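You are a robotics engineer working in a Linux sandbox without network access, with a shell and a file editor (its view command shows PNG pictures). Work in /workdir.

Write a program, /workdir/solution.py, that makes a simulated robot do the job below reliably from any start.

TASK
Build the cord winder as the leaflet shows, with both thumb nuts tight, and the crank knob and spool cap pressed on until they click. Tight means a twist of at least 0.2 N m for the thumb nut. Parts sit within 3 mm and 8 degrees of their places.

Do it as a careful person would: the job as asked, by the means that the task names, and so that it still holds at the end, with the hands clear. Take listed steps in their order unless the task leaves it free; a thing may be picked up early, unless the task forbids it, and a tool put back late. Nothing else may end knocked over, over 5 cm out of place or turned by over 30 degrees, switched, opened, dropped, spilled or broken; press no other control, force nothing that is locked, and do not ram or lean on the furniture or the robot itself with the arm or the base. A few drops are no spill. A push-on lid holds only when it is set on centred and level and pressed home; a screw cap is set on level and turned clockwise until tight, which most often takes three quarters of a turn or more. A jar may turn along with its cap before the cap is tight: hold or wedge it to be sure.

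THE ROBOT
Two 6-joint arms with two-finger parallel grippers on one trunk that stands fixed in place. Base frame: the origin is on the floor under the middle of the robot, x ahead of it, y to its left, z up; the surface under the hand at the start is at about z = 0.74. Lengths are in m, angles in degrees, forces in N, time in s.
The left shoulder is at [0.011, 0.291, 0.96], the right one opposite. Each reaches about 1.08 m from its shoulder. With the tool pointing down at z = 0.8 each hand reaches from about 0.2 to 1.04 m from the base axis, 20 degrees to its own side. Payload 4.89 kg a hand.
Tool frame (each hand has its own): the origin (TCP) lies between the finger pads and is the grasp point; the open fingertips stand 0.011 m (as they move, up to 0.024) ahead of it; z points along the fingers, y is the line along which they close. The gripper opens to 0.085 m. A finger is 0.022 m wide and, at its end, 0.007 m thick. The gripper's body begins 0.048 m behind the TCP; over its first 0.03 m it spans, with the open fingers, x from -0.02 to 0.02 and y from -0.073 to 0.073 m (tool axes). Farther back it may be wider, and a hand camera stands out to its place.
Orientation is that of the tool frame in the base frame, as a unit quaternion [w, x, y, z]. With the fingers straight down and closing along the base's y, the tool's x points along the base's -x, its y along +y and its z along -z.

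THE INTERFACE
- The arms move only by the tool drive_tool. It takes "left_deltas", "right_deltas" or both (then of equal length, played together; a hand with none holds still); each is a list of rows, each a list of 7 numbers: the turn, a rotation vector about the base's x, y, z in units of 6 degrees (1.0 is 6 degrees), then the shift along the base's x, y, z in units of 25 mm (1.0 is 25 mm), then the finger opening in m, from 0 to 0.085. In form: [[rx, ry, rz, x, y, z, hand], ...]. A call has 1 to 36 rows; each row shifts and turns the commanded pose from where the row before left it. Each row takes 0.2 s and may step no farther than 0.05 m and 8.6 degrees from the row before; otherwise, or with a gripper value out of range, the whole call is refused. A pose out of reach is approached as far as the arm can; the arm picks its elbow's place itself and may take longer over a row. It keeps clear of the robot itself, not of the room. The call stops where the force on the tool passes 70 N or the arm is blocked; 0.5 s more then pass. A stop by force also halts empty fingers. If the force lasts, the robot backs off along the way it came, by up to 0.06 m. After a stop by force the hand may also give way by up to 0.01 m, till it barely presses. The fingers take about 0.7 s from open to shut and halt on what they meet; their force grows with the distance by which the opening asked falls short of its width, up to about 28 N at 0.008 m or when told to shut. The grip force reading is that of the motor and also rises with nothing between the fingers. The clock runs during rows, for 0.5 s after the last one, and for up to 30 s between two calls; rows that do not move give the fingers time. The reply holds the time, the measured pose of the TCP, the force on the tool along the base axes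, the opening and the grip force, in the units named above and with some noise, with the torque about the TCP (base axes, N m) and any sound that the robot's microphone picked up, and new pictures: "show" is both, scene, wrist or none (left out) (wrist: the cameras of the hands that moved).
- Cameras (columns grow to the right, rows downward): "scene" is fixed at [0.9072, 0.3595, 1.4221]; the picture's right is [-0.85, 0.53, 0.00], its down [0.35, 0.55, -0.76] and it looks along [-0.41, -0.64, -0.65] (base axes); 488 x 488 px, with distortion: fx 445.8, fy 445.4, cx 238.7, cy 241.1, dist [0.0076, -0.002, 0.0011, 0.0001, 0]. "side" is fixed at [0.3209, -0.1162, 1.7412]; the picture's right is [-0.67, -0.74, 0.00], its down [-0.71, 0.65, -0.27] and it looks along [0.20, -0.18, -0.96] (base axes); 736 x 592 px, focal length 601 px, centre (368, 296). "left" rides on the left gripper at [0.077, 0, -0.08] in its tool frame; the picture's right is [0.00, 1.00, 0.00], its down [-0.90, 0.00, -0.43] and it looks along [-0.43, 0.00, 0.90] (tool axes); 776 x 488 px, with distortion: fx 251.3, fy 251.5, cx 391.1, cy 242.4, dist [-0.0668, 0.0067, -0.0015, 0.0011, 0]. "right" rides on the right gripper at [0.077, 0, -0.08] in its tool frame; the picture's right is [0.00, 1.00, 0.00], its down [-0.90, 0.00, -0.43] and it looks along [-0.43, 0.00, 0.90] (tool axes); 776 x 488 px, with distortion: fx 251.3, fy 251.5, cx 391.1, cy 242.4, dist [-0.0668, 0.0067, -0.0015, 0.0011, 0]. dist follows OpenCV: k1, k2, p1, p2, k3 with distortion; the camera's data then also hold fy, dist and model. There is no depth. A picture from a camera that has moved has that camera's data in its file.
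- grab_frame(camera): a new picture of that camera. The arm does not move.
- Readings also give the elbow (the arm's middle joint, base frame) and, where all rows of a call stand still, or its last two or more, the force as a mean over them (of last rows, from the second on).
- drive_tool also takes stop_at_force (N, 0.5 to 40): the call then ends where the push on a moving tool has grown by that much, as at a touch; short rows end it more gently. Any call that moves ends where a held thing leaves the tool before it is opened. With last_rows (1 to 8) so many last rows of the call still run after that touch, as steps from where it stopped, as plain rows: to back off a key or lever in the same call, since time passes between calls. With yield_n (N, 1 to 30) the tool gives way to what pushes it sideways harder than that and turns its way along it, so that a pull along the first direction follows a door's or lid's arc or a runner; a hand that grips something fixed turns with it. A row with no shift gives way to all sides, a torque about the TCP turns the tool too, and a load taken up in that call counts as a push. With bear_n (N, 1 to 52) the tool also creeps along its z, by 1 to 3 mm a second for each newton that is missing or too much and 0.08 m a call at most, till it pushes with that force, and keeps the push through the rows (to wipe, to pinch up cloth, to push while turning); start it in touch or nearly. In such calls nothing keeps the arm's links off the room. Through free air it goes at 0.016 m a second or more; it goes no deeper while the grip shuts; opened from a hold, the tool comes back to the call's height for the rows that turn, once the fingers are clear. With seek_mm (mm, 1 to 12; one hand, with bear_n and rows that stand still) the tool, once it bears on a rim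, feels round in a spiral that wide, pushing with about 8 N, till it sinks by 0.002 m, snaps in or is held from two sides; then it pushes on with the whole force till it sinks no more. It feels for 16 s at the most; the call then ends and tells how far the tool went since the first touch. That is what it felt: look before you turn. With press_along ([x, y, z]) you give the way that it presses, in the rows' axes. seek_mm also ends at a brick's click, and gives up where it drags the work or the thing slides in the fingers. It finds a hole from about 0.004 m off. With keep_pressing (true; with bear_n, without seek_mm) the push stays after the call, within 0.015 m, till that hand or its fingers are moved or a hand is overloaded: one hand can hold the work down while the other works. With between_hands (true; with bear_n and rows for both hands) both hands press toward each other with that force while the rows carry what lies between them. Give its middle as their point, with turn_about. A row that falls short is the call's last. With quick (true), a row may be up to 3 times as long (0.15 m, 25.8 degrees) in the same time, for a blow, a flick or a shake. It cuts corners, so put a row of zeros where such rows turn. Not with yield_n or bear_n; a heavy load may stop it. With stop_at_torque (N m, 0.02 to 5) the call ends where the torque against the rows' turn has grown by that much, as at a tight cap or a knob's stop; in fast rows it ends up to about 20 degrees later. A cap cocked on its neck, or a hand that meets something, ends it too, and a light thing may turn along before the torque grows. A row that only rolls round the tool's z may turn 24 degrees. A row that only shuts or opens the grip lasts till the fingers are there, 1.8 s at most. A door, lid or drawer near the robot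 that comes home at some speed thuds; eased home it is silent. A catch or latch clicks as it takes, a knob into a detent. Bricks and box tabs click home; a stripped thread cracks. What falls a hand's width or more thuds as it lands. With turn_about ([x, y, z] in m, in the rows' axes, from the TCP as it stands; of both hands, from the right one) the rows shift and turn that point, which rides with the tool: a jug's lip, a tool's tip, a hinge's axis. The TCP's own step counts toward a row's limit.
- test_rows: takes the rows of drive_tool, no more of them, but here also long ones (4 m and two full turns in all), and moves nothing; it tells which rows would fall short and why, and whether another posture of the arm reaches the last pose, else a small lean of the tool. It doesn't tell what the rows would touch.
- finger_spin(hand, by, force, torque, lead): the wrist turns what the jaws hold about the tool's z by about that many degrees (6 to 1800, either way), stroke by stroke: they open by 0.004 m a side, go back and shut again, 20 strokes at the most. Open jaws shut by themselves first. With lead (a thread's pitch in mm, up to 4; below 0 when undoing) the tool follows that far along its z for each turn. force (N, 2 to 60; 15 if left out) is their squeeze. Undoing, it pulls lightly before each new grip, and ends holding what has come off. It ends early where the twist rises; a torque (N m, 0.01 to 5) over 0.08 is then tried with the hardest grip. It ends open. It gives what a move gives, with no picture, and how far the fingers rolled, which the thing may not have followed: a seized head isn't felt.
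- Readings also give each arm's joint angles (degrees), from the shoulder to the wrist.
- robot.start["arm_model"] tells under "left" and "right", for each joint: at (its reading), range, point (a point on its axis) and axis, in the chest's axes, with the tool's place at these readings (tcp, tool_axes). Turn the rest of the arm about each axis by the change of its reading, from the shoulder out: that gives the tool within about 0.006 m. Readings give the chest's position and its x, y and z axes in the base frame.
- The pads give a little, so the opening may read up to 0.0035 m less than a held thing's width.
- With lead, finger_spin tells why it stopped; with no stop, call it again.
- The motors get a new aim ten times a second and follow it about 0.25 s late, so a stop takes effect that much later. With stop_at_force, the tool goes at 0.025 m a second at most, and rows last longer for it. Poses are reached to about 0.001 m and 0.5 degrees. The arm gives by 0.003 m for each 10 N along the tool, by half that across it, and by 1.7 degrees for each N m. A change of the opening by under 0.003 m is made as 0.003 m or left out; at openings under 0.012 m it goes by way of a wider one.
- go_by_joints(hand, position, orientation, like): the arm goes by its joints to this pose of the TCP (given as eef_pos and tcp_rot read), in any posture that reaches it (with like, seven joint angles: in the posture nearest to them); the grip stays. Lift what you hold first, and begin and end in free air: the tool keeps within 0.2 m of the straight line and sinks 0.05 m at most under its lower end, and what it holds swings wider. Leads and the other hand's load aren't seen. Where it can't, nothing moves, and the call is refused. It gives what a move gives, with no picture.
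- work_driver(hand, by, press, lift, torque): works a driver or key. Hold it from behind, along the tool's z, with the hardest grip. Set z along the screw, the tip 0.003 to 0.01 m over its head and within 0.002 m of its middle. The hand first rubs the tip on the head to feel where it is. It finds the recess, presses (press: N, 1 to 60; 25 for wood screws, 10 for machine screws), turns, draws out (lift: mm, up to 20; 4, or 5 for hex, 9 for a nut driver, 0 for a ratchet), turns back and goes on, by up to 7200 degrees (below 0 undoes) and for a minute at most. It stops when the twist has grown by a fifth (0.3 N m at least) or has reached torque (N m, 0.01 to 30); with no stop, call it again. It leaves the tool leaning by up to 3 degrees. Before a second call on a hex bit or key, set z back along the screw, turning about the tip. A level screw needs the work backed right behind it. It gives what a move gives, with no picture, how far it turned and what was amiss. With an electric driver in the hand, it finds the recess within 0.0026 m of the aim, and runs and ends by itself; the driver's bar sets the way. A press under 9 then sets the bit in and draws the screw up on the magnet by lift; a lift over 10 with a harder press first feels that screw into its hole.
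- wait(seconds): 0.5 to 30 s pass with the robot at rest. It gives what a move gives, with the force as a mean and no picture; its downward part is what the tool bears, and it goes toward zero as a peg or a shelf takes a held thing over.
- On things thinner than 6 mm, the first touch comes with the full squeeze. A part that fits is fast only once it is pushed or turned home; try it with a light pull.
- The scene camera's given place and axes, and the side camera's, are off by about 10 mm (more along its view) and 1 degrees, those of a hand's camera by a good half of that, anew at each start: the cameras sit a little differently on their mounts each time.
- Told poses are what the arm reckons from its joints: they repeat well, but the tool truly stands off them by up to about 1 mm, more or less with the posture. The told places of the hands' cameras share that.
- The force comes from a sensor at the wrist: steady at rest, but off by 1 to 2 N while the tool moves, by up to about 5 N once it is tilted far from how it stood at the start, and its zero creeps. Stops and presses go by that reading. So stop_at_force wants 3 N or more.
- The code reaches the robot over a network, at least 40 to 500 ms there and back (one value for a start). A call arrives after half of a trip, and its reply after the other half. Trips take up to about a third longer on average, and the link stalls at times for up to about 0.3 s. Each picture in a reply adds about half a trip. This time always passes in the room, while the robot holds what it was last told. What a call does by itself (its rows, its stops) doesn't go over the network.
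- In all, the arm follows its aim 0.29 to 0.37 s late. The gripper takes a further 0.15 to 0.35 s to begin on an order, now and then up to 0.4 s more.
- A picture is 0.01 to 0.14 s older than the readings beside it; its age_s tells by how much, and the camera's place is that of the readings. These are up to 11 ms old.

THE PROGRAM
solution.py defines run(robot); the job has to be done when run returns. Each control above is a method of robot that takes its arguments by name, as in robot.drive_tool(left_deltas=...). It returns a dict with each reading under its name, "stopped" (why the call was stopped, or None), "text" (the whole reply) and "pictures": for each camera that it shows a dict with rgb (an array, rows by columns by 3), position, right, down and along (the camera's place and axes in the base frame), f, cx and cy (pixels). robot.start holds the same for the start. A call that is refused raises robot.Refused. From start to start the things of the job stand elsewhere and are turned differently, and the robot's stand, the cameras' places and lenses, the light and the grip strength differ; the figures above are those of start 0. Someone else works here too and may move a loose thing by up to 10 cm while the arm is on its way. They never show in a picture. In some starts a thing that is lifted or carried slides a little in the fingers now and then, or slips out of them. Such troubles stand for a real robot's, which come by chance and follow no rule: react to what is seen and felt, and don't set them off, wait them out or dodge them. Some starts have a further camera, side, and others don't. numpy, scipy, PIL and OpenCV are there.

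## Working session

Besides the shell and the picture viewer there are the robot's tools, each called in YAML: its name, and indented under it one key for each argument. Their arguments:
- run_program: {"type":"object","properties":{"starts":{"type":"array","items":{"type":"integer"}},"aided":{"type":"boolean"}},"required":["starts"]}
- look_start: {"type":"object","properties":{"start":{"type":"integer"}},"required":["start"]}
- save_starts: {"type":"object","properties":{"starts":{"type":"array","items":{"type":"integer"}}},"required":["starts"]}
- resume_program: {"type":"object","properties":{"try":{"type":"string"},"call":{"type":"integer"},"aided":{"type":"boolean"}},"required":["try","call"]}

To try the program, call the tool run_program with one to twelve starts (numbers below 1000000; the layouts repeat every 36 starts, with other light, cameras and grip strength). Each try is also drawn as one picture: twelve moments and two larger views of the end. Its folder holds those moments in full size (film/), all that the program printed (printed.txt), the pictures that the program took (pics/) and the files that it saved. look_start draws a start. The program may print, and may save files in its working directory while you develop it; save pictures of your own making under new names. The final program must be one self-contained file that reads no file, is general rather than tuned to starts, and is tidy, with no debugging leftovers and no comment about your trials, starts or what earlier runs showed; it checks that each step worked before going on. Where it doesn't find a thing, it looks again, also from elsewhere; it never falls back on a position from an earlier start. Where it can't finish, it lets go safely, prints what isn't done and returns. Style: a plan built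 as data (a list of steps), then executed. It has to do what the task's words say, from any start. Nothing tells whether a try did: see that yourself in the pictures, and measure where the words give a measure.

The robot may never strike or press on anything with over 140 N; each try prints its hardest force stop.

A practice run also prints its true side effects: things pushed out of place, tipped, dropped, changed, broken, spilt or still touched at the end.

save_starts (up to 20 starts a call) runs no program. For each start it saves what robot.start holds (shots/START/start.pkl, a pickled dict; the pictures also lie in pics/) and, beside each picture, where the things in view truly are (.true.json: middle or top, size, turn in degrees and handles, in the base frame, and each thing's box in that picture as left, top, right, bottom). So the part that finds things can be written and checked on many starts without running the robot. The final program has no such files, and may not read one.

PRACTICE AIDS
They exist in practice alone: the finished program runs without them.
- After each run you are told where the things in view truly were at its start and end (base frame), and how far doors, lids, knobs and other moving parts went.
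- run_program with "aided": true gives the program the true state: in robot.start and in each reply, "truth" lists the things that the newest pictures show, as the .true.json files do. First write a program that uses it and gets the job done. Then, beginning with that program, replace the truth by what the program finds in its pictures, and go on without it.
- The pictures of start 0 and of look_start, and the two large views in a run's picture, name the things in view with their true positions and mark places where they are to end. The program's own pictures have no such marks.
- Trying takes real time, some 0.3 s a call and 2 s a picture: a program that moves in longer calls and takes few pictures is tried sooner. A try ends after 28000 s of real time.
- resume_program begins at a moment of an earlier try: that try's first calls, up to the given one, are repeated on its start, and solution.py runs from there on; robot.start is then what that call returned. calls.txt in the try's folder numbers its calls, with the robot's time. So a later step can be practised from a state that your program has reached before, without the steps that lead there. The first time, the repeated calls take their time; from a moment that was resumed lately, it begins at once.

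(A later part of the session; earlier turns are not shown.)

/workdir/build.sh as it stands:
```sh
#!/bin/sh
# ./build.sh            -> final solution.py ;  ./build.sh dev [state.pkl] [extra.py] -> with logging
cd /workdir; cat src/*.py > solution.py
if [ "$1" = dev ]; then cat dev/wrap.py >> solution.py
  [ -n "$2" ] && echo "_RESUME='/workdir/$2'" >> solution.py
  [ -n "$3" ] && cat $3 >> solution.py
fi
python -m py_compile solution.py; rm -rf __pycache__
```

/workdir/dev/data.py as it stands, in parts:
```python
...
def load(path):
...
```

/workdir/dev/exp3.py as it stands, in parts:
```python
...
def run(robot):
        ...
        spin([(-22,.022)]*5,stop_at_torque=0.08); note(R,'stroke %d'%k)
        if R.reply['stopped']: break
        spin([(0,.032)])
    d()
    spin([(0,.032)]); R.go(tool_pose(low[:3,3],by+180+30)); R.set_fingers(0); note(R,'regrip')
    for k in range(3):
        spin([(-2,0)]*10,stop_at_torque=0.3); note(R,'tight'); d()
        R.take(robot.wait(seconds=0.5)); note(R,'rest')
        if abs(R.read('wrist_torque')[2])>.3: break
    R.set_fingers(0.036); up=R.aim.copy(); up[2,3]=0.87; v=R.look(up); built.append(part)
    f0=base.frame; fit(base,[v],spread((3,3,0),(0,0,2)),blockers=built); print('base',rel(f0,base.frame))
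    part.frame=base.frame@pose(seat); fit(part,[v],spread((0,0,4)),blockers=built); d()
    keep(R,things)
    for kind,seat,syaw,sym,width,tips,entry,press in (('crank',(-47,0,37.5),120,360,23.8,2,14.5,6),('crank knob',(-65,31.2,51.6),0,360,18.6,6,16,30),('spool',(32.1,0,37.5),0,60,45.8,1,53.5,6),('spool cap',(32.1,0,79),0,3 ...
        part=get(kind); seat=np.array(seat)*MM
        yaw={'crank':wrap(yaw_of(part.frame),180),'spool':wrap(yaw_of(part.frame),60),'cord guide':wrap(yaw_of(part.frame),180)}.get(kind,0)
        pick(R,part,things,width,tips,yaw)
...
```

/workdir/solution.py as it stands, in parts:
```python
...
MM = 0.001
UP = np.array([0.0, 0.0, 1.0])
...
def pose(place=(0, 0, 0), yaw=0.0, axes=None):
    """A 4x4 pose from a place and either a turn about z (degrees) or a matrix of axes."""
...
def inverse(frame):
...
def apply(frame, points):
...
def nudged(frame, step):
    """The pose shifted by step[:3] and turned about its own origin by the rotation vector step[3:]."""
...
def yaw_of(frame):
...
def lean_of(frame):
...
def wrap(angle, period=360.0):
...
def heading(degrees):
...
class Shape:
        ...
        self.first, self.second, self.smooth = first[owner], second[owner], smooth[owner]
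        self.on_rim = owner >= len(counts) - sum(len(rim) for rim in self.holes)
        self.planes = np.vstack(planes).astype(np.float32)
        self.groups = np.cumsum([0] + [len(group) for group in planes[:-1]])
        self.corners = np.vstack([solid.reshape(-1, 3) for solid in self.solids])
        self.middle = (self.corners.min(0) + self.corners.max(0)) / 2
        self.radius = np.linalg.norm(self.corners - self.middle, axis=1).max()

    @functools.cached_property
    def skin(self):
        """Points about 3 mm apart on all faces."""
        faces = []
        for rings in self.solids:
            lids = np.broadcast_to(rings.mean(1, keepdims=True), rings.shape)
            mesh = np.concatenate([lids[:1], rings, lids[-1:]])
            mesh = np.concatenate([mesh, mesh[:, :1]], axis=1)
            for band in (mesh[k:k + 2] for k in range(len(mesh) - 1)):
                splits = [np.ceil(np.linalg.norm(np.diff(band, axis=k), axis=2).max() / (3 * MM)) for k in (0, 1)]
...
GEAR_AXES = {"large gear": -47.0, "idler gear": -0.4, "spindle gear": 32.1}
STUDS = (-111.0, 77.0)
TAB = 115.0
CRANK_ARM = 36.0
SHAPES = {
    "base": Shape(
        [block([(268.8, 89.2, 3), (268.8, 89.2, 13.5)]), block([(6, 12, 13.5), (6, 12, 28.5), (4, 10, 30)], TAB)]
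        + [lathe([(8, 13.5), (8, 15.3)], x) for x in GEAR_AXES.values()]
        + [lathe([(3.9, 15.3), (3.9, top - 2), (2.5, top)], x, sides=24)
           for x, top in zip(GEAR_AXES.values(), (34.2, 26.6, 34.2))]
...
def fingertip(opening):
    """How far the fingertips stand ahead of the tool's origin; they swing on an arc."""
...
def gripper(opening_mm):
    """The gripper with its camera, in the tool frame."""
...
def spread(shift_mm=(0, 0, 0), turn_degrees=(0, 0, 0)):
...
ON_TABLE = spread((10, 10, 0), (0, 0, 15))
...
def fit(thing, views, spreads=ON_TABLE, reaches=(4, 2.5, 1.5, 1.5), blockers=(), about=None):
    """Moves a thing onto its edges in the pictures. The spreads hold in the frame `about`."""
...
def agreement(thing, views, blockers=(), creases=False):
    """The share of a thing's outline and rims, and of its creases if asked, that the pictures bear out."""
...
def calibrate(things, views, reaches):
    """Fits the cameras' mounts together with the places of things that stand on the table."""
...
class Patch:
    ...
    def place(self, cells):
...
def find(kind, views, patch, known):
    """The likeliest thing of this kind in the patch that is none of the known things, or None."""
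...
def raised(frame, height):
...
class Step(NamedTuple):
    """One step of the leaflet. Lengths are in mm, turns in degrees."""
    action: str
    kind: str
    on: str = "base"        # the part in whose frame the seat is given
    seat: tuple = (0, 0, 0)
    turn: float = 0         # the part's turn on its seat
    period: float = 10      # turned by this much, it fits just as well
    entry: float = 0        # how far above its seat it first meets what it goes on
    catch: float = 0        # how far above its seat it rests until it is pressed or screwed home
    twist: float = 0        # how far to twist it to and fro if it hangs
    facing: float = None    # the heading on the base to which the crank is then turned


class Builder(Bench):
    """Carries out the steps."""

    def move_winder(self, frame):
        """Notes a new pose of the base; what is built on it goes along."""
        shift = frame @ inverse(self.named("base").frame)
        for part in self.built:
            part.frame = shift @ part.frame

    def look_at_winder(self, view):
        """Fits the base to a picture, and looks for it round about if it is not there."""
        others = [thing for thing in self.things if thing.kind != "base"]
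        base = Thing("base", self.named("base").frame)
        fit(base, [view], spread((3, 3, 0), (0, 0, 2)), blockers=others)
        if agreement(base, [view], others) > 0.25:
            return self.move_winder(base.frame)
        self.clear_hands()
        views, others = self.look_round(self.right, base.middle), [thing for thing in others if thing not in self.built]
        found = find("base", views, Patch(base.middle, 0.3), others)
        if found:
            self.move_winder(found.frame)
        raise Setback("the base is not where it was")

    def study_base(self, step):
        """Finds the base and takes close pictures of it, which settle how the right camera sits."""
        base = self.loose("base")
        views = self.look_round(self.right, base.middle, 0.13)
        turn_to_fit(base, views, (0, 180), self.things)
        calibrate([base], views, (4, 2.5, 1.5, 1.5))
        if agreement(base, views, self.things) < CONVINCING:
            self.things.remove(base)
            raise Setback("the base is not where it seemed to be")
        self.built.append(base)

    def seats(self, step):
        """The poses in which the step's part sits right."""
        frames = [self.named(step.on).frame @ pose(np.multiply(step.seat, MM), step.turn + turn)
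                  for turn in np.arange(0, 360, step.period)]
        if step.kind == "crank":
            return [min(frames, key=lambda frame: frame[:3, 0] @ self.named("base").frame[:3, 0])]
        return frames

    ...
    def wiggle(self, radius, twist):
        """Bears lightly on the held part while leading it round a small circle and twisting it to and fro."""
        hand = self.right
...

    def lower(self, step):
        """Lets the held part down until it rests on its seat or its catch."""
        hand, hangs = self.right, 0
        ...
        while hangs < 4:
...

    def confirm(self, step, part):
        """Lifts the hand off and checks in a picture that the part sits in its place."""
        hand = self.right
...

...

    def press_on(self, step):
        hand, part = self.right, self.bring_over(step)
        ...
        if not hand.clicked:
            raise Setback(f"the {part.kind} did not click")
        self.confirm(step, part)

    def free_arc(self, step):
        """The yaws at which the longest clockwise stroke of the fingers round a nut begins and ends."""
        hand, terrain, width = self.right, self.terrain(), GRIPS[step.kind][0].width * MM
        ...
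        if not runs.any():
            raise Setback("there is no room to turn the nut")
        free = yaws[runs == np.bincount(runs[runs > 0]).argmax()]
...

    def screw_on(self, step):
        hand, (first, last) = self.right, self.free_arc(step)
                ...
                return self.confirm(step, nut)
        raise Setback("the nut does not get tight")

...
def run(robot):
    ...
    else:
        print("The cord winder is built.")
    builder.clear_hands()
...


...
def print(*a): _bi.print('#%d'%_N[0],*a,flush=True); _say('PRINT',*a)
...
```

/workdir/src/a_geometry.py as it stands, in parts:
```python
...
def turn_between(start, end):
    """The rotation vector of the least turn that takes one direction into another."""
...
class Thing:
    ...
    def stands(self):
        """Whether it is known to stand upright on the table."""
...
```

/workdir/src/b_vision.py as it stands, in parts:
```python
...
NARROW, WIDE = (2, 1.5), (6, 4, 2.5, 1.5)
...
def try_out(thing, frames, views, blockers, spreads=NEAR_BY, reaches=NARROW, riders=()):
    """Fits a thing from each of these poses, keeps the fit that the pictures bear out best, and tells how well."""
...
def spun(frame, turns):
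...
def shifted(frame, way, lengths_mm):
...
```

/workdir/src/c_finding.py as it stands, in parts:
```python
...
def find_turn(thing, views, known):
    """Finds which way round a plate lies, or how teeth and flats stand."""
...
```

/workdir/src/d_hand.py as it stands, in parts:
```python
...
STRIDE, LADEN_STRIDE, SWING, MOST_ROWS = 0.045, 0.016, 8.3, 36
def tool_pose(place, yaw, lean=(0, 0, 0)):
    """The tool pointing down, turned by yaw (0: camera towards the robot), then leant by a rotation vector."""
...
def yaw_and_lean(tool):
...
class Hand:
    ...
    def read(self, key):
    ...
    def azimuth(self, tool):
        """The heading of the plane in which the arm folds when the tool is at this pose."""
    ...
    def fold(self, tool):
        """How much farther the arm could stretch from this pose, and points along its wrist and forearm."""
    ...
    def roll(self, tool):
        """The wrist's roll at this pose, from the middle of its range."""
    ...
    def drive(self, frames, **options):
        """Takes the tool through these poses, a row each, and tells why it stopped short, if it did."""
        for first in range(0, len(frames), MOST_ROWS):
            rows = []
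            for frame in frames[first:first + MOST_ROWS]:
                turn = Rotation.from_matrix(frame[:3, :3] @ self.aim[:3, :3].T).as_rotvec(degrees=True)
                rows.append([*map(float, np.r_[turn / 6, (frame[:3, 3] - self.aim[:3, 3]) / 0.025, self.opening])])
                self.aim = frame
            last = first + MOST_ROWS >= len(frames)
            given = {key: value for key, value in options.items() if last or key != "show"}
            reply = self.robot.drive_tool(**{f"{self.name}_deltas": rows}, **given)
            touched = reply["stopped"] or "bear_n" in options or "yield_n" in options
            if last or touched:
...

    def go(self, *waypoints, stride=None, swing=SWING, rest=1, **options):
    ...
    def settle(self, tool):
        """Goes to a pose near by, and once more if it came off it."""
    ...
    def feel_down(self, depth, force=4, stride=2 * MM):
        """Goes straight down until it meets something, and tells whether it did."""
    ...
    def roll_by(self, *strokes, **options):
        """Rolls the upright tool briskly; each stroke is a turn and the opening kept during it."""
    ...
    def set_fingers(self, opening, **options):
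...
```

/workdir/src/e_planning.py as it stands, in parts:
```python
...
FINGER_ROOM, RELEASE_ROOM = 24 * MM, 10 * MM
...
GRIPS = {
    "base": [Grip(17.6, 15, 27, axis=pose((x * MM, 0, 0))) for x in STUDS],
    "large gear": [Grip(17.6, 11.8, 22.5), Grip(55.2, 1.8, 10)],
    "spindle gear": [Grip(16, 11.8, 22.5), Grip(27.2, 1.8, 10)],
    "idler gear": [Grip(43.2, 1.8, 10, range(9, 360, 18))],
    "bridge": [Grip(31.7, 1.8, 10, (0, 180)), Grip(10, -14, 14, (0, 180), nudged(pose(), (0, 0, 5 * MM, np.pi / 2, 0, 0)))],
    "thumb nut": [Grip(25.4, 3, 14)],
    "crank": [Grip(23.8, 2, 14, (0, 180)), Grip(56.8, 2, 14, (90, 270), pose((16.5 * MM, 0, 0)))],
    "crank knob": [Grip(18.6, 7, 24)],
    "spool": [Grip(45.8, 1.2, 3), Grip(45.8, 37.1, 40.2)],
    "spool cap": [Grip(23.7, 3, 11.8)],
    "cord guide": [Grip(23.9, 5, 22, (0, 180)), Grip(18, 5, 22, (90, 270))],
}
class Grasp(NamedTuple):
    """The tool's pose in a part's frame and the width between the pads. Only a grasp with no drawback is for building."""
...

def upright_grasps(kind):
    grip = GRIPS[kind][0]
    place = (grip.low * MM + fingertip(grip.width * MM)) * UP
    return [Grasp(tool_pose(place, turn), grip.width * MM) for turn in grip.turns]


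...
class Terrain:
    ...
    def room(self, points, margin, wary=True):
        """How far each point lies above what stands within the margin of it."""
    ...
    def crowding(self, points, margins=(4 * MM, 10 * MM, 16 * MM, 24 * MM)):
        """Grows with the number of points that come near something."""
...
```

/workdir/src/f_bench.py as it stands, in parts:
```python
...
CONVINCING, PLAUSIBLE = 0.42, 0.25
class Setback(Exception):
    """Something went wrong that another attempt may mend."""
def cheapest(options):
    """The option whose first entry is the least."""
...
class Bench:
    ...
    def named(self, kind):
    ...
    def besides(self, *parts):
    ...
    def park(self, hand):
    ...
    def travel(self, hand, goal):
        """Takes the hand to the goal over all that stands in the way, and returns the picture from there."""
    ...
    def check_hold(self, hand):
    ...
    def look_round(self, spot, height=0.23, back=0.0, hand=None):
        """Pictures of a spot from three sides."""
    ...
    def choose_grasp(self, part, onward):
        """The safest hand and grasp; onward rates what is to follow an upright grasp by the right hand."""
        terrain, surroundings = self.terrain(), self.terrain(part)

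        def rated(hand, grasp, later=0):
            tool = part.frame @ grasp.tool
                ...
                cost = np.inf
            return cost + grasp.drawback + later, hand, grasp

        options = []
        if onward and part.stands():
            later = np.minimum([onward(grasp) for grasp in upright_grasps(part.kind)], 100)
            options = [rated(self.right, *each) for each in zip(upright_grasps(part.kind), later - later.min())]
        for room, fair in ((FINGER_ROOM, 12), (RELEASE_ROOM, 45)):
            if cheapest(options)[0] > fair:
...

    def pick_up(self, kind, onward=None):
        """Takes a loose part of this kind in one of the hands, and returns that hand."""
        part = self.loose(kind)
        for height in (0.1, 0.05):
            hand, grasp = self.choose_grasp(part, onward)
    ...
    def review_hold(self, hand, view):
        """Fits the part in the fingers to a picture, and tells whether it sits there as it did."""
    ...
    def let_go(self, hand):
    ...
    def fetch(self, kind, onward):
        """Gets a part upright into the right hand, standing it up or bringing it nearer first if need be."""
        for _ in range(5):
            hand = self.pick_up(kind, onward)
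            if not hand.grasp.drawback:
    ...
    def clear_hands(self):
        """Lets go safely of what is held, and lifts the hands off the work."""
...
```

View /workdir/t.png

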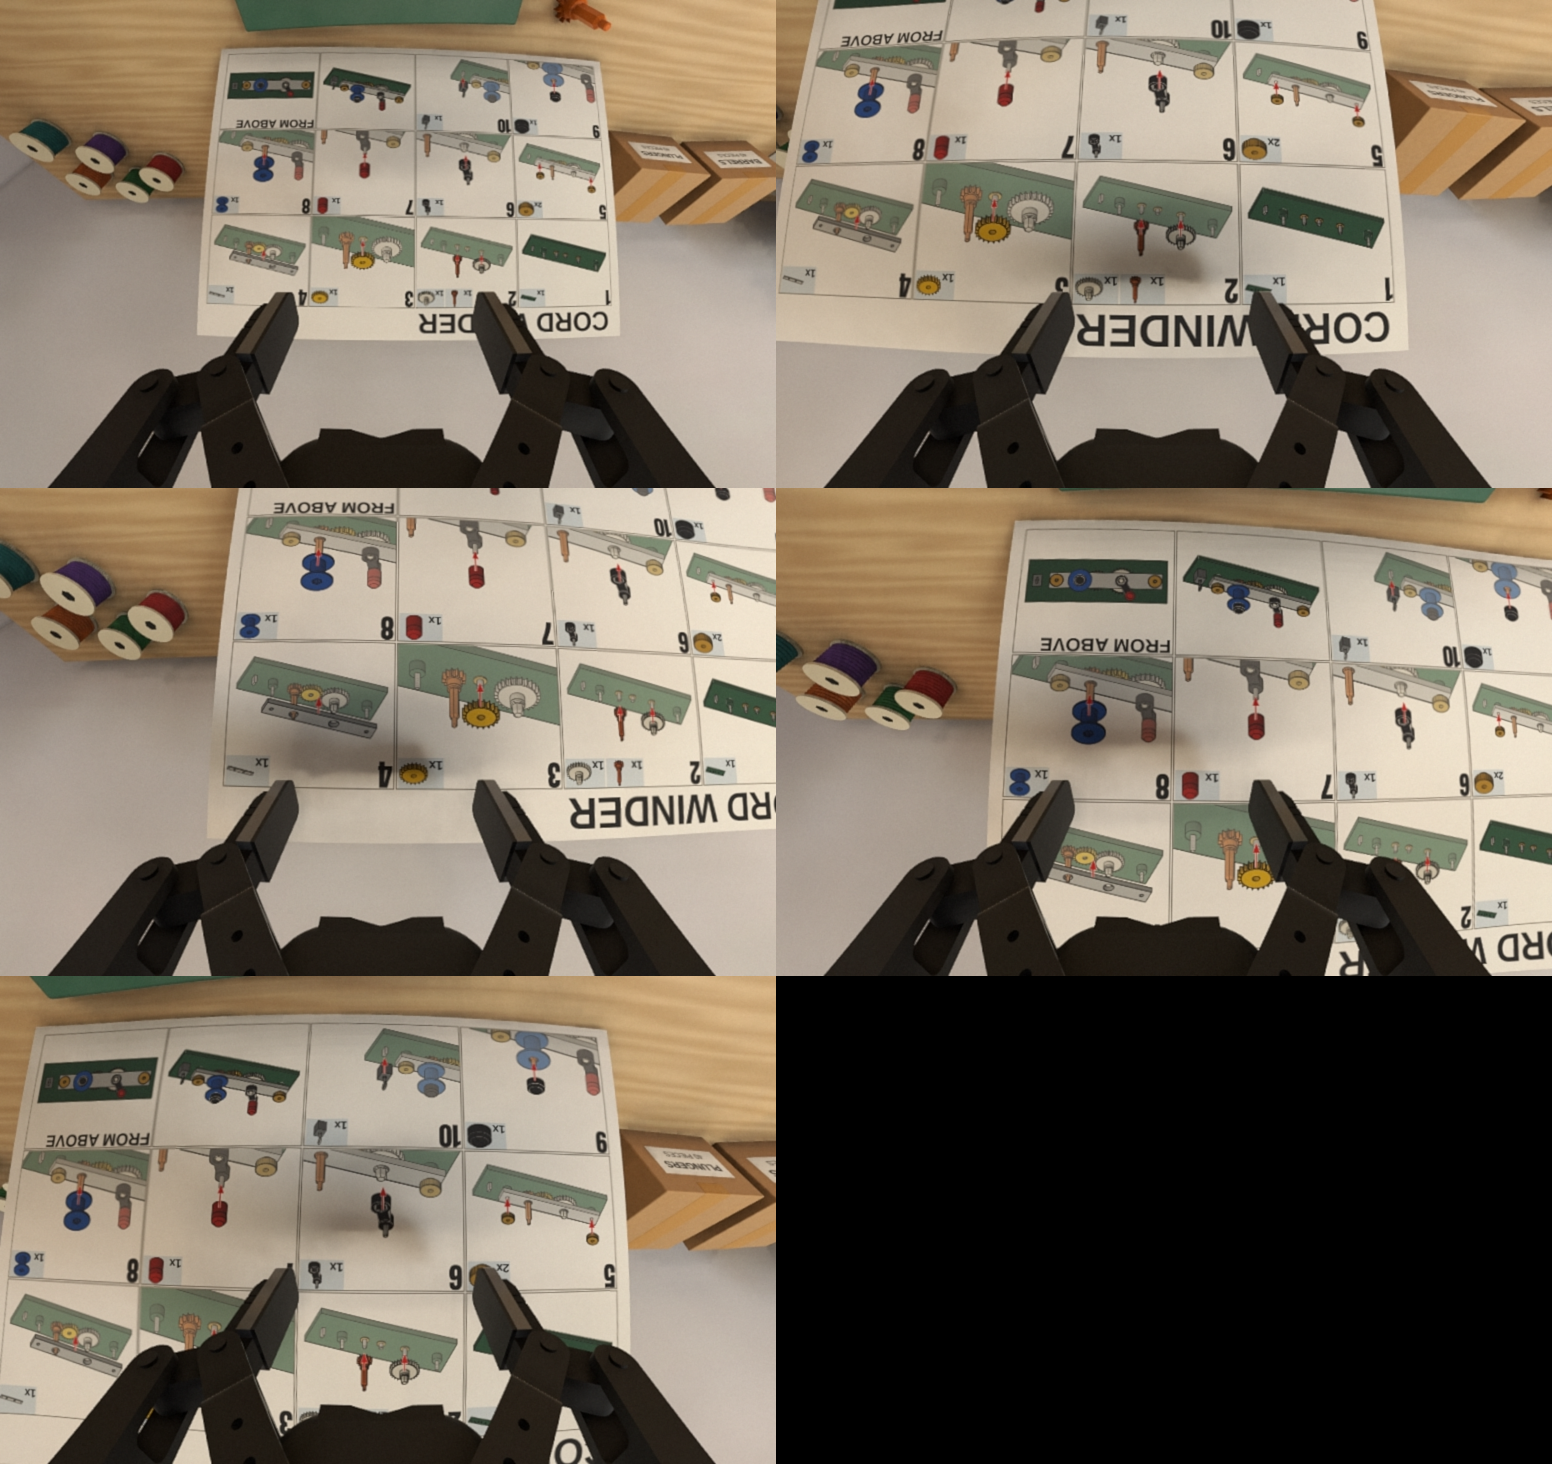

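```bash
cd /workdir
cat > src/g_build.py <<'E'


# ---------------------------------------------------------------- building

THREAD_TURN = 2190
SNUG_TWIST, TIGHT_TWIST, TIGHTENING_TWIST = 0.09, 0.23, 0.28
GEARING = {"large gear": 1, "idler gear": -26 / 20, "spindle gear": 26 / 12}
ATTEMPTS = 8


class Impasse(Exception):
    """Something went wrong that no further attempt can mend."""


class Step(NamedTuple):
    """One step of the leaflet. Lengths are in mm, turns in degrees."""
    action: str
    kind: str
    on: str = "base"        # the part in whose frame the seat is given
    seat: tuple = (0, 0, 0)
    turn: float = 0         # the part's turn on its seat
    period: float = 10      # turned by this much, it fits just as well
    entry: float = 0        # how far above its seat it first meets what it goes on
    catch: float = 0        # how far above its seat it rests until it is pressed or screwed home
    twist: float = 0        # how far to twist it to and fro if it hangs
    facing: float = None    # the heading on the base to which it is then turned
    sag: float = 0          # how far it tips once it is let go


class Builder(Bench):
    """Carries out the steps."""

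    @property
    def base(self):
        return self.named("base")

    def fit_winder(self, frames, views, *how):
        """Fits the base, with the bridge once that is on it, to pictures; all that is built on it goes along."""
        back, bridge = inverse(self.base.frame), [part for part in self.built if part.kind == "bridge"]
        share = try_out(self.base, frames, views, self.things, *how, riders=bridge)
        for part in set(self.built) - {self.base, *bridge}:
            part.frame = self.base.frame @ back @ part.frame
        return share

    def look_at_winder(self, view):
        start = self.base.frame
        share = self.fit_winder(shifted(start, start[:3, 0], (0, -2, 2)), [view])
        if share < PLAUSIBLE:
            share = self.fit_winder([self.base.frame, start], [view], ON_TABLE, WIDE)
        if share < 0.15:
            self.base.known = LOST
            raise Setback("the base is not where it was")

    def find_winder(self):
        """Finds the base anew, with all that is built on it."""
        for look in (lambda: self.look_round(self.base.middle), self.overview):
            views = look()
            found = find("base", views, self.besides(*self.built))
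            frames = [self.base.frame, *(spun(found.frame, (0, 180)) if found else [])]
            if self.fit_winder(frames, views, ON_TABLE, WIDE) > PLAUSIBLE:
                self.base.known = CLOSELY
                return
        raise Setback("the base is not to be found")

    def study_base(self, step):
        """Finds the base and takes close pictures of it, which settle how the right camera sits."""
        base = self.base or self.loose(step.kind)
        views = self.look_round(base.middle, 0.13, hand=self.right)
        find_turn(base, views, self.things)
        calibrate([base], views, (4, 2.5, 1.5, 1.5))
        if agreement(base, views, self.things) < CONVINCING:
            self.things.remove(base)
            raise Setback("the base is not where it seemed to be")
        base.known, self.built = CLOSELY, [base]

    def draw_near(self, _):
        """Drags the base by its farther stud if some of it lies beyond the right arm's reach."""
        def slack(place):
            return self.right.fold(tool_pose(place + 0.13 * UP, 0))[0]

        def studs():
            return sorted(apply(self.base.frame, [(x * MM, 0, 0) for x in STUDS]), key=slack)

        if slack(studs()[0]) > 8 * MM:
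            return
        hand = self.pick_up(self.base, lambda grasp: 100 * (
            np.linalg.norm((self.base.frame @ grasp.tool)[:2, 3] - studs()[0][:2]) > 0.05))
        (far, near), terrain, options = studs(), self.terrain(), []
        for aside in range(-45, 46, 15):
            pull = (18 * MM - slack(far)) / np.cos(np.radians(aside))
            goal = far - pull * heading(np.degrees(np.arctan2(*(far - self.right.pivot)[1::-1])) + aside)
            move = nudged(pose(goal), np.r_[0, 0, 0, turn_between(far - near, goal - near)]) @ pose(-far)
            options.append((terrain.crowding(apply(move @ self.base.frame, self.base.shape.skin)) + pull / 0.02, move))
        hand.go(cheapest(options)[1] @ hand.aim, stride=4 * MM, stop_at_force=25)
        self.let_go(hand)
        self.base.known = LOST
        self.find_winder()
        if slack(studs()[0]) < 8 * MM:
            raise Setback("the base is still too far off")

    def seats(self, step):
        """The poses in which the step's part sits right."""
        parent = self.named(step.on).frame
        yaws = yaw_of(parent) + step.turn + np.arange(0, 360, step.period)
        if step.facing is not None:
            yaws = [min(yaws, key=lambda yaw: abs(wrap(yaw - yaw_of(self.base.frame) - step.facing)))]
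        return [pose(apply(parent, np.multiply(step.seat, MM)), yaw) for yaw in yaws]

    def seated(self, step, yaw):
        """The pose of the step's part at rest on its seat."""
        return pose(self.seats(step)[0][:3, 3], yaw) @ nudged(pose(), np.radians((0, 0, 0, 0, step.sag, 0)))

    def at_seat(self, step, yaw):
        """The pose of the tool that holds the step's part on its seat."""
        return tool_pose(self.seats(step)[0][:3, 3] + upright_grasps(step.kind)[0].tool[:3, 3], yaw)

    def over_seat(self, step, part):
        return (part.frame - self.seats(step)[0])[:3, 3]

    def sits(self, step, part):
        """Whether the part rests on its seat or its catch."""
        x, y, z = self.over_seat(step, part) / MM
        return np.hypot(x, y) < 3 and -3 < z < step.catch + 3 and lean_of(part.frame) < 8

    def count_in(self, step, part):
        part.frame, part.known = self.seated(step, yaw_of(part.frame)), CLOSELY
        self.built.append(part)

    def terrain_for(self, step):
        return self.terrain(*(thing for thing in self.besides(*self.built) if thing.kind == step.kind))

    def bring_over(self, step, yaw=None):
        """Fetches the step's part and holds it just above its seat, with the tool at this yaw or at the safest."""
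        hand, terrain, grasps = self.right, self.terrain_for(step), upright_grasps(step.kind)
        hazards = [min(100, terrain.hazard(hand, self.at_seat(step, turn), grasps[0].width + RELEASE_ROOM,
                                           step.entry * MM + 0.04)) for turn in range(0, 360, 5)]

        def hazard(tool):
            return hazards[round(yaw_and_lean(tool)[0] / 5) % len(hazards)]

        def onward(grasp):
            return min(hazard(seat @ grasp.tool) for seat in seats)

        def cost(tool):
            if yaw is None:
                return hazard(tool) + abs(hand.roll(tool) - hand.roll(hand.aim)) / 120
            return abs(wrap(yaw_and_lean(tool)[0] - yaw))

        def above(height):
            tool = min((seat @ inverse(hand.hold) for seat in self.seats(step)), key=cost)
            return raised(tool, (step.entry + height) * MM)

        def check(view):
            self.check_hold(hand)
            self.look_at_winder(view)
            if not self.review_hold(hand, view):
                raise Setback(f"the {step.kind} has slid in the fingers")
            if step.on == "crank":
                fit(self.named(step.on), [view], self.things, spread((1, 1, 0), (0, 0, 5)), (3, 2, 1.5))

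        seats = self.seats(step)
        least = min(map(onward, grasps))
        part = self.fetch(step.kind, lambda grasp: 0 if grasp.drawback else onward(grasp) - least)
        check(self.travel(hand, above(30)))
        check(hand.look(above(7)))
        hand.settle(above(4))
        return part

    def wiggle(self, radius, twist):
        """Bears lightly on the held part while leading it round a small circle and twisting it to and fro."""
        hand = self.right
        middle, angles = hand.load.frame[:3, 3], np.linspace(0, 2 * np.pi, 17)[1:]
        circle = [pose(middle + radius * heading(np.degrees(2 * angle)) * min(1, 2.5 * np.sin(angle / 2)),
                       twist * np.sin(angle)) @ pose(-middle) @ hand.aim for angle in angles]
        hand.go(*circle, bear_n=4)

    def lower(self, step):
        """Lets the held part down until it rests on its seat or its catch."""
        hand, part, hangs = self.right, self.right.load, 0
        while hangs < 4:
            touched = hand.feel_down(self.over_seat(step, part)[2] + (5 - step.catch) * MM)
            self.check_hold(hand)
            height = self.over_seat(step, part)[2]
            if not touched and not hand.clicked:
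                break
            if height < (step.catch + 3) * MM:
                hand.go(rest=3, bear_n=4)
                return
            self.wiggle((0.5 + 0.6 * hangs) * MM, step.twist * min(1, (hangs + 1) / 3))
            hangs += self.over_seat(step, part)[2] > height - 1.5 * MM
        self.base.known = LOST
        raise Setback(f"the {part.kind} does not find its seat")

    def swing(self, facing):
        """Leads the held crank round to a heading on the base; the gears turn with it."""
        hand, crank = self.right, self.right.load.frame
        whole = wrap(facing + yaw_of(self.base.frame) - yaw_of(crank))
        hand.go(pose(crank[:3, 3], whole) @ pose(-crank[:3, 3]) @ hand.aim, swing=3, stop_at_force=12)
        for part in self.built:
            part.frame = part.frame @ pose(yaw=whole * GEARING.get(part.kind, 0))

    def confirm(self, step, part):
        """Lifts the hand off and checks in a picture that the part sits in its place."""
        hand, part.known = self.right, LOST
        hand.go(raised(hand.aim, 0.02))
        hand.opening = 0.06
        view = hand.look(raised(hand.aim, 0.05))
        self.look_at_winder(view)
        yaws = yaw_of(part.frame) + (np.zeros(1) if step.facing is None else np.arange(-24, 25, 6))
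        frames = [frame for yaw in yaws for frame in shifted(self.seated(step, yaw), UP, (0, 4, 8, 12))]
        share = try_out(part, frames, [view], self.things, spread((1, 1, 1.5), (0, 0, 3)))
        if share < PLAUSIBLE or not self.sits(step, part):
            raise Setback(f"the {part.kind} may not sit in its place")

    def put_on(self, step):
        part = self.loose(step.kind)
        if not self.sits(step, part):
            part = self.bring_over(step)
            self.lower(step)
            if step.facing is not None:
                self.swing(step.facing)
            self.let_go(self.right)
            self.confirm(step, part)
        self.count_in(step, part)

    def thumb_home(self, step):
        """Presses on the step's part with the shut fingertips, and tells whether that left it home."""
        hand = self.right
        top = apply(self.seats(step)[0], (SHAPES[step.kind].corners[:, 2].max() + fingertip(0)) * UP)
        hand.go(raised(hand.aim, 0.04))
        hand.set_fingers(0)
        self.travel(hand, tool_pose(top + 0.02 * UP, hand.azimuth(tool_pose(top, 0)) + hand.roll(hand.aim)))
        pressed = hand.feel_down(0.034, 36, 1.5 * MM)
        return hand.clicked or pressed and abs(hand.frame[2, 3] - top[2]) < 2 * MM

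    def press_on(self, step):
        hand, part = self.right, self.loose(step.kind)
        if not self.sits(step, part):
            part = self.bring_over(step)
            self.lower(step)
            if not hand.clicked:
                hand.feel_down(self.over_seat(step, part)[2] + 8 * MM, 28, 1.5 * MM)
            self.let_go(hand)
        part.known = LOST
        if not hand.clicked and not self.thumb_home(step):
            raise Setback(f"the {part.kind} did not click")
        self.count_in(step, part)

    def free_arc(self, step):
        """The yaws at which the longest clockwise stroke of the fingers round a nut begins and ends."""
        terrain, skin = self.terrain_for(step), gripper(round(GRIPS[step.kind][0].width + 13)).skin
        yaws = self.right.azimuth(self.at_seat(step, 0)) + np.arange(160, -161, -4)
        runs, _ = ndimage.label([terrain.room(apply(self.at_seat(step, yaw), skin), 6 * MM, False).min() > 0
                                 for yaw in yaws])
        if not runs.any():
            raise Impasse("there is no room to turn the nut")
        free = yaws[runs == np.bincount(runs[runs > 0]).argmax()]
        return free[0], free[-1]

    def stand_round_nut(self, step, yaw):
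        hand = self.right
        hand.set_fingers(hand.grasp.width + RELEASE_ROOM)
        self.fit_winder([self.base.frame], [hand.look(self.at_seat(step, yaw))])
        hand.settle(self.at_seat(step, yaw))

    def run_down(self, stroke, most):
        """Turns a nut briskly and lightly, stroke by stroke, until it is snug; tells how far it went."""
        hand, turned = self.right, 0
        loose, light = hand.grasp.width + 7 * MM, hand.grasp.width - 4 * MM
        hand.roll_by((0, light))
        while turned < most and not hand.roll_by((-stroke, light), stop_at_torque=SNUG_TWIST):
            turned += stroke
            hand.roll_by((0, loose), (stroke, loose), (0, light))
        return turned

    def tighten(self, stroke):
        """Turns a nut slowly with the hardest grip, and tells whether it took the twist."""
        hand = self.right
        hand.set_fingers(0)
        before = hand.read("wrist_torque")[2]
        stopped = hand.go(nudged(hand.aim, np.radians((0, 0, 0, 0, 0, -stroke))), swing=3, rest=2,
                          stop_at_torque=TIGHTENING_TWIST)
        twist = abs(hand.read("wrist_torque")[2] - before)
        self.let_go(hand)
        return "torque" in (stopped or "") or twist > TIGHT_TWIST

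    def screw_on(self, step):
        hand, (first, last) = self.right, self.free_arc(step)
        nut = self.bring_over(step, first - 5)
        self.lower(step)
        axis, stroke, turned = nut.frame[:3, 3], first - last, min(first - last - 10, 120)
        hand.drive([pose(axis, -turn) @ pose(-axis) @ hand.aim for turn in np.linspace(0, turned, 16)[1:]], bear_n=4)
        hand.load, nut.known = None, LOST
        while turned < THREAD_TURN + 900:
            self.stand_round_nut(step, first)
            turned += self.run_down(stroke, THREAD_TURN + 500 - turned) + min(stroke, 75)
            self.stand_round_nut(step, first)
            if self.tighten(min(stroke, 75)):
                if turned + stroke < 0.7 * THREAD_TURN:
                    raise Impasse("the nut binds before it is down")
                return self.count_in(step, nut)
        raise Setback("the nut does not get tight")

    def inspect(self, _):
        """Looks at the finished winder from three sides, to see that all on top of it is still in its place."""
        views = self.look_round(self.base.middle, 0.13, hand=self.right)
        self.fit_winder([self.base.frame], views)
        for part in self.built[1:]:
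            turns = range(-24, 25, 6) if part.kind == "crank" else [0]
            riders = [self.named("crank knob")] * (part.kind == "crank")
            if part.kind not in GEARING and try_out(part, spun(part.frame, turns), views, self.things, riders=riders) < 0.2:
                raise Impasse(f"the {part.kind} is not to be seen in its place")

    def carry_out(self, step):
        """Tries a step until it is done."""
        for _ in range(ATTEMPTS):
            try:
                self.clear_hands()
                if self.built and self.base.known == LOST:
                    self.find_winder()
                self.right.clicked = False
                return getattr(self, step.action)(step)
            except Setback as setback:
                print(f"Setback: {setback}.")
        raise Impasse("no attempt worked")


# The crank is left over the bridge, which bears it while the knob is pressed on and keeps it from sagging.
PLAN = [
    Step("study_base", "base"),
    Step("draw_near", "base"),
    Step("put_on", "large gear", seat=(GEAR_AXES["large gear"], 0, 15.5), period=180, entry=19),
    Step("put_on", "spindle gear", seat=(GEAR_AXES["spindle gear"], 0, 15.5), period=60, entry=19),
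    Step("put_on", "idler gear", seat=(GEAR_AXES["idler gear"], 0, 15.5), turn=9, period=18, entry=11.5, twist=9),
    Step("put_on", "bridge", seat=(sum(STUDS) / 2, 0, 27), period=360, entry=64, twist=1.5),
    Step("screw_on", "thumb nut", seat=(STUDS[0], 0, 37), entry=12, catch=6),
    Step("screw_on", "thumb nut", seat=(STUDS[1], 0, 37), entry=12, catch=6),
    Step("put_on", "crank", "large gear", (0, 0, 23.4), period=60, entry=13.5, twist=25, facing=180, sag=3),
    Step("press_on", "crank knob", "crank", (CRANK_ARM + 0.4, 0, 14.1), entry=16.5, catch=3),
    Step("put_on", "spool", "spindle gear", (0, 0, 23.2), period=60, entry=52.5, twist=25),
    Step("press_on", "spool cap", "spindle gear", (0, 0, 64.3), entry=11.3, catch=1.5),
    Step("put_on", "cord guide", seat=(TAB, 0, 13.6), period=180, entry=16.5, twist=5),
    Step("inspect", "winder"),
]


def run(robot):
    builder, to_do = Builder(robot), list(PLAN)
    try:
        while to_do:
            builder.carry_out(to_do[0])
            to_do.pop(0)
        print("The cord winder is built.")
    except Exception as error:
        print(f"Stopped: {error}. Not done:", ", ".join(f"{step.action} {step.kind}" for step in to_do))
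    builder.clear_hands()
    for hand in (builder.left, builder.right):
        builder.park(hand)
E
python - <<'E'
import re
p='/workdir/src/f_bench.py'; s=open(p).read()
s=s.replace('''        """The safest hand and grasp; onward rates what is to follow an upright grasp by the right hand."""''','''        """The safest hand and grasp; onward rates what is to follow a grasp."""''')
s=s.replace('''def rated(hand, grasp, later=0):''','''def rated(hand, grasp):''').replace("return cost + grasp.drawback + later, hand, grasp","return cost + grasp.drawback + onward(grasp), hand, grasp")
s=s.replace('''        options = []
        if onward and part.stands():
            later = np.minimum([onward(grasp) for grasp in upright_grasps(part.kind)], 100)
            options = [rated(self.right, *each) for each in zip(upright_grasps(part.kind), later - later.min())]
''','''        options = [rated(self.right, grasp) for grasp in upright_grasps(part.kind) if part.stands()]
''')
s=s.replace('''    def pick_up(self, kind, onward=None):
        """Takes a loose part of this kind in one of the hands, and returns that hand."""
        part = self.loose(kind)
''','''    def pick_up(self, part, onward):
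        """Takes hold of a part with one of the hands, and returns that hand."""
''')
s=s.replace("hand = self.pick_up(kind, onward)","hand = self.pick_up(self.loose(kind), onward)")
open(p,'w').write(s)
p='/workdir/src/e_planning.py'; s=open(p).read()
s=s.replace("return [Grasp(tool_pose(place, turn), grip.width * MM) for turn in grip.turns]","return [Grasp(grip.axis @ tool_pose(place, turn), grip.width * MM) for turn in grip.turns]")
s=s.replace("def upright_grasps(kind):","@functools.cache\ndef upright_grasps(kind):")
open(p,'w').write(s)
p='/workdir/src/d_hand.py'; s=open(p).read()
s=s.replace('''            rows = []
            for frame in frames[first:first + MOST_ROWS]:
                turn = Rotation.from_matrix(frame[:3, :3] @ self.aim[:3, :3].T).as_rotvec(degrees=True)
                rows.append([*map(float, np.r_[turn / 6, (frame[:3, 3] - self.aim[:3, 3]) / 0.025, self.opening])])
                self.aim = frame
''','''            rows, aim = [], self.aim
            for frame in frames[first:first + MOST_ROWS]:
                turn = Rotation.from_matrix(frame[:3, :3] @ aim[:3, :3].T).as_rotvec(degrees=True)
                rows.append([*map(float, np.r_[turn / 6, (frame[:3, 3] - aim[:3, 3]) / 0.025, self.opening])])
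                aim = frame
''').replace('''            reply = self.robot.drive_tool(**{f"{self.name}_deltas": rows}, **given)
''','''            reply, self.aim = self.robot.drive_tool(**{f"{self.name}_deltas": rows}, **given), aim
''')
open(p,'w').write(s)
E
./build.sh && python -m pyflakes solution.py 2>&1 | head; awk 'length>120{print FILENAME": "FNR": "length}' src/*.py
```

```text
python3.13: No module named pyflakes
src/a_geometry.py: 114: 121
src/a_geometry.py: 158: 121
src/a_geometry.py: 223: 122
src/a_geometry.py: 231: 124
src/a_geometry.py: 236: 122
src/c_finding.py: 134: 123
src/c_finding.py: 173: 124
src/c_finding.py: 210: 122
src/d_hand.py: 55: 122
src/e_planning.py: 25: 124
src/e_planning.py: 36: 122
src/e_planning.py: 81: 130
src/f_bench.py: 126: 124
src/f_bench.py: 240: 125
src/g_build.py: 311: 124
```

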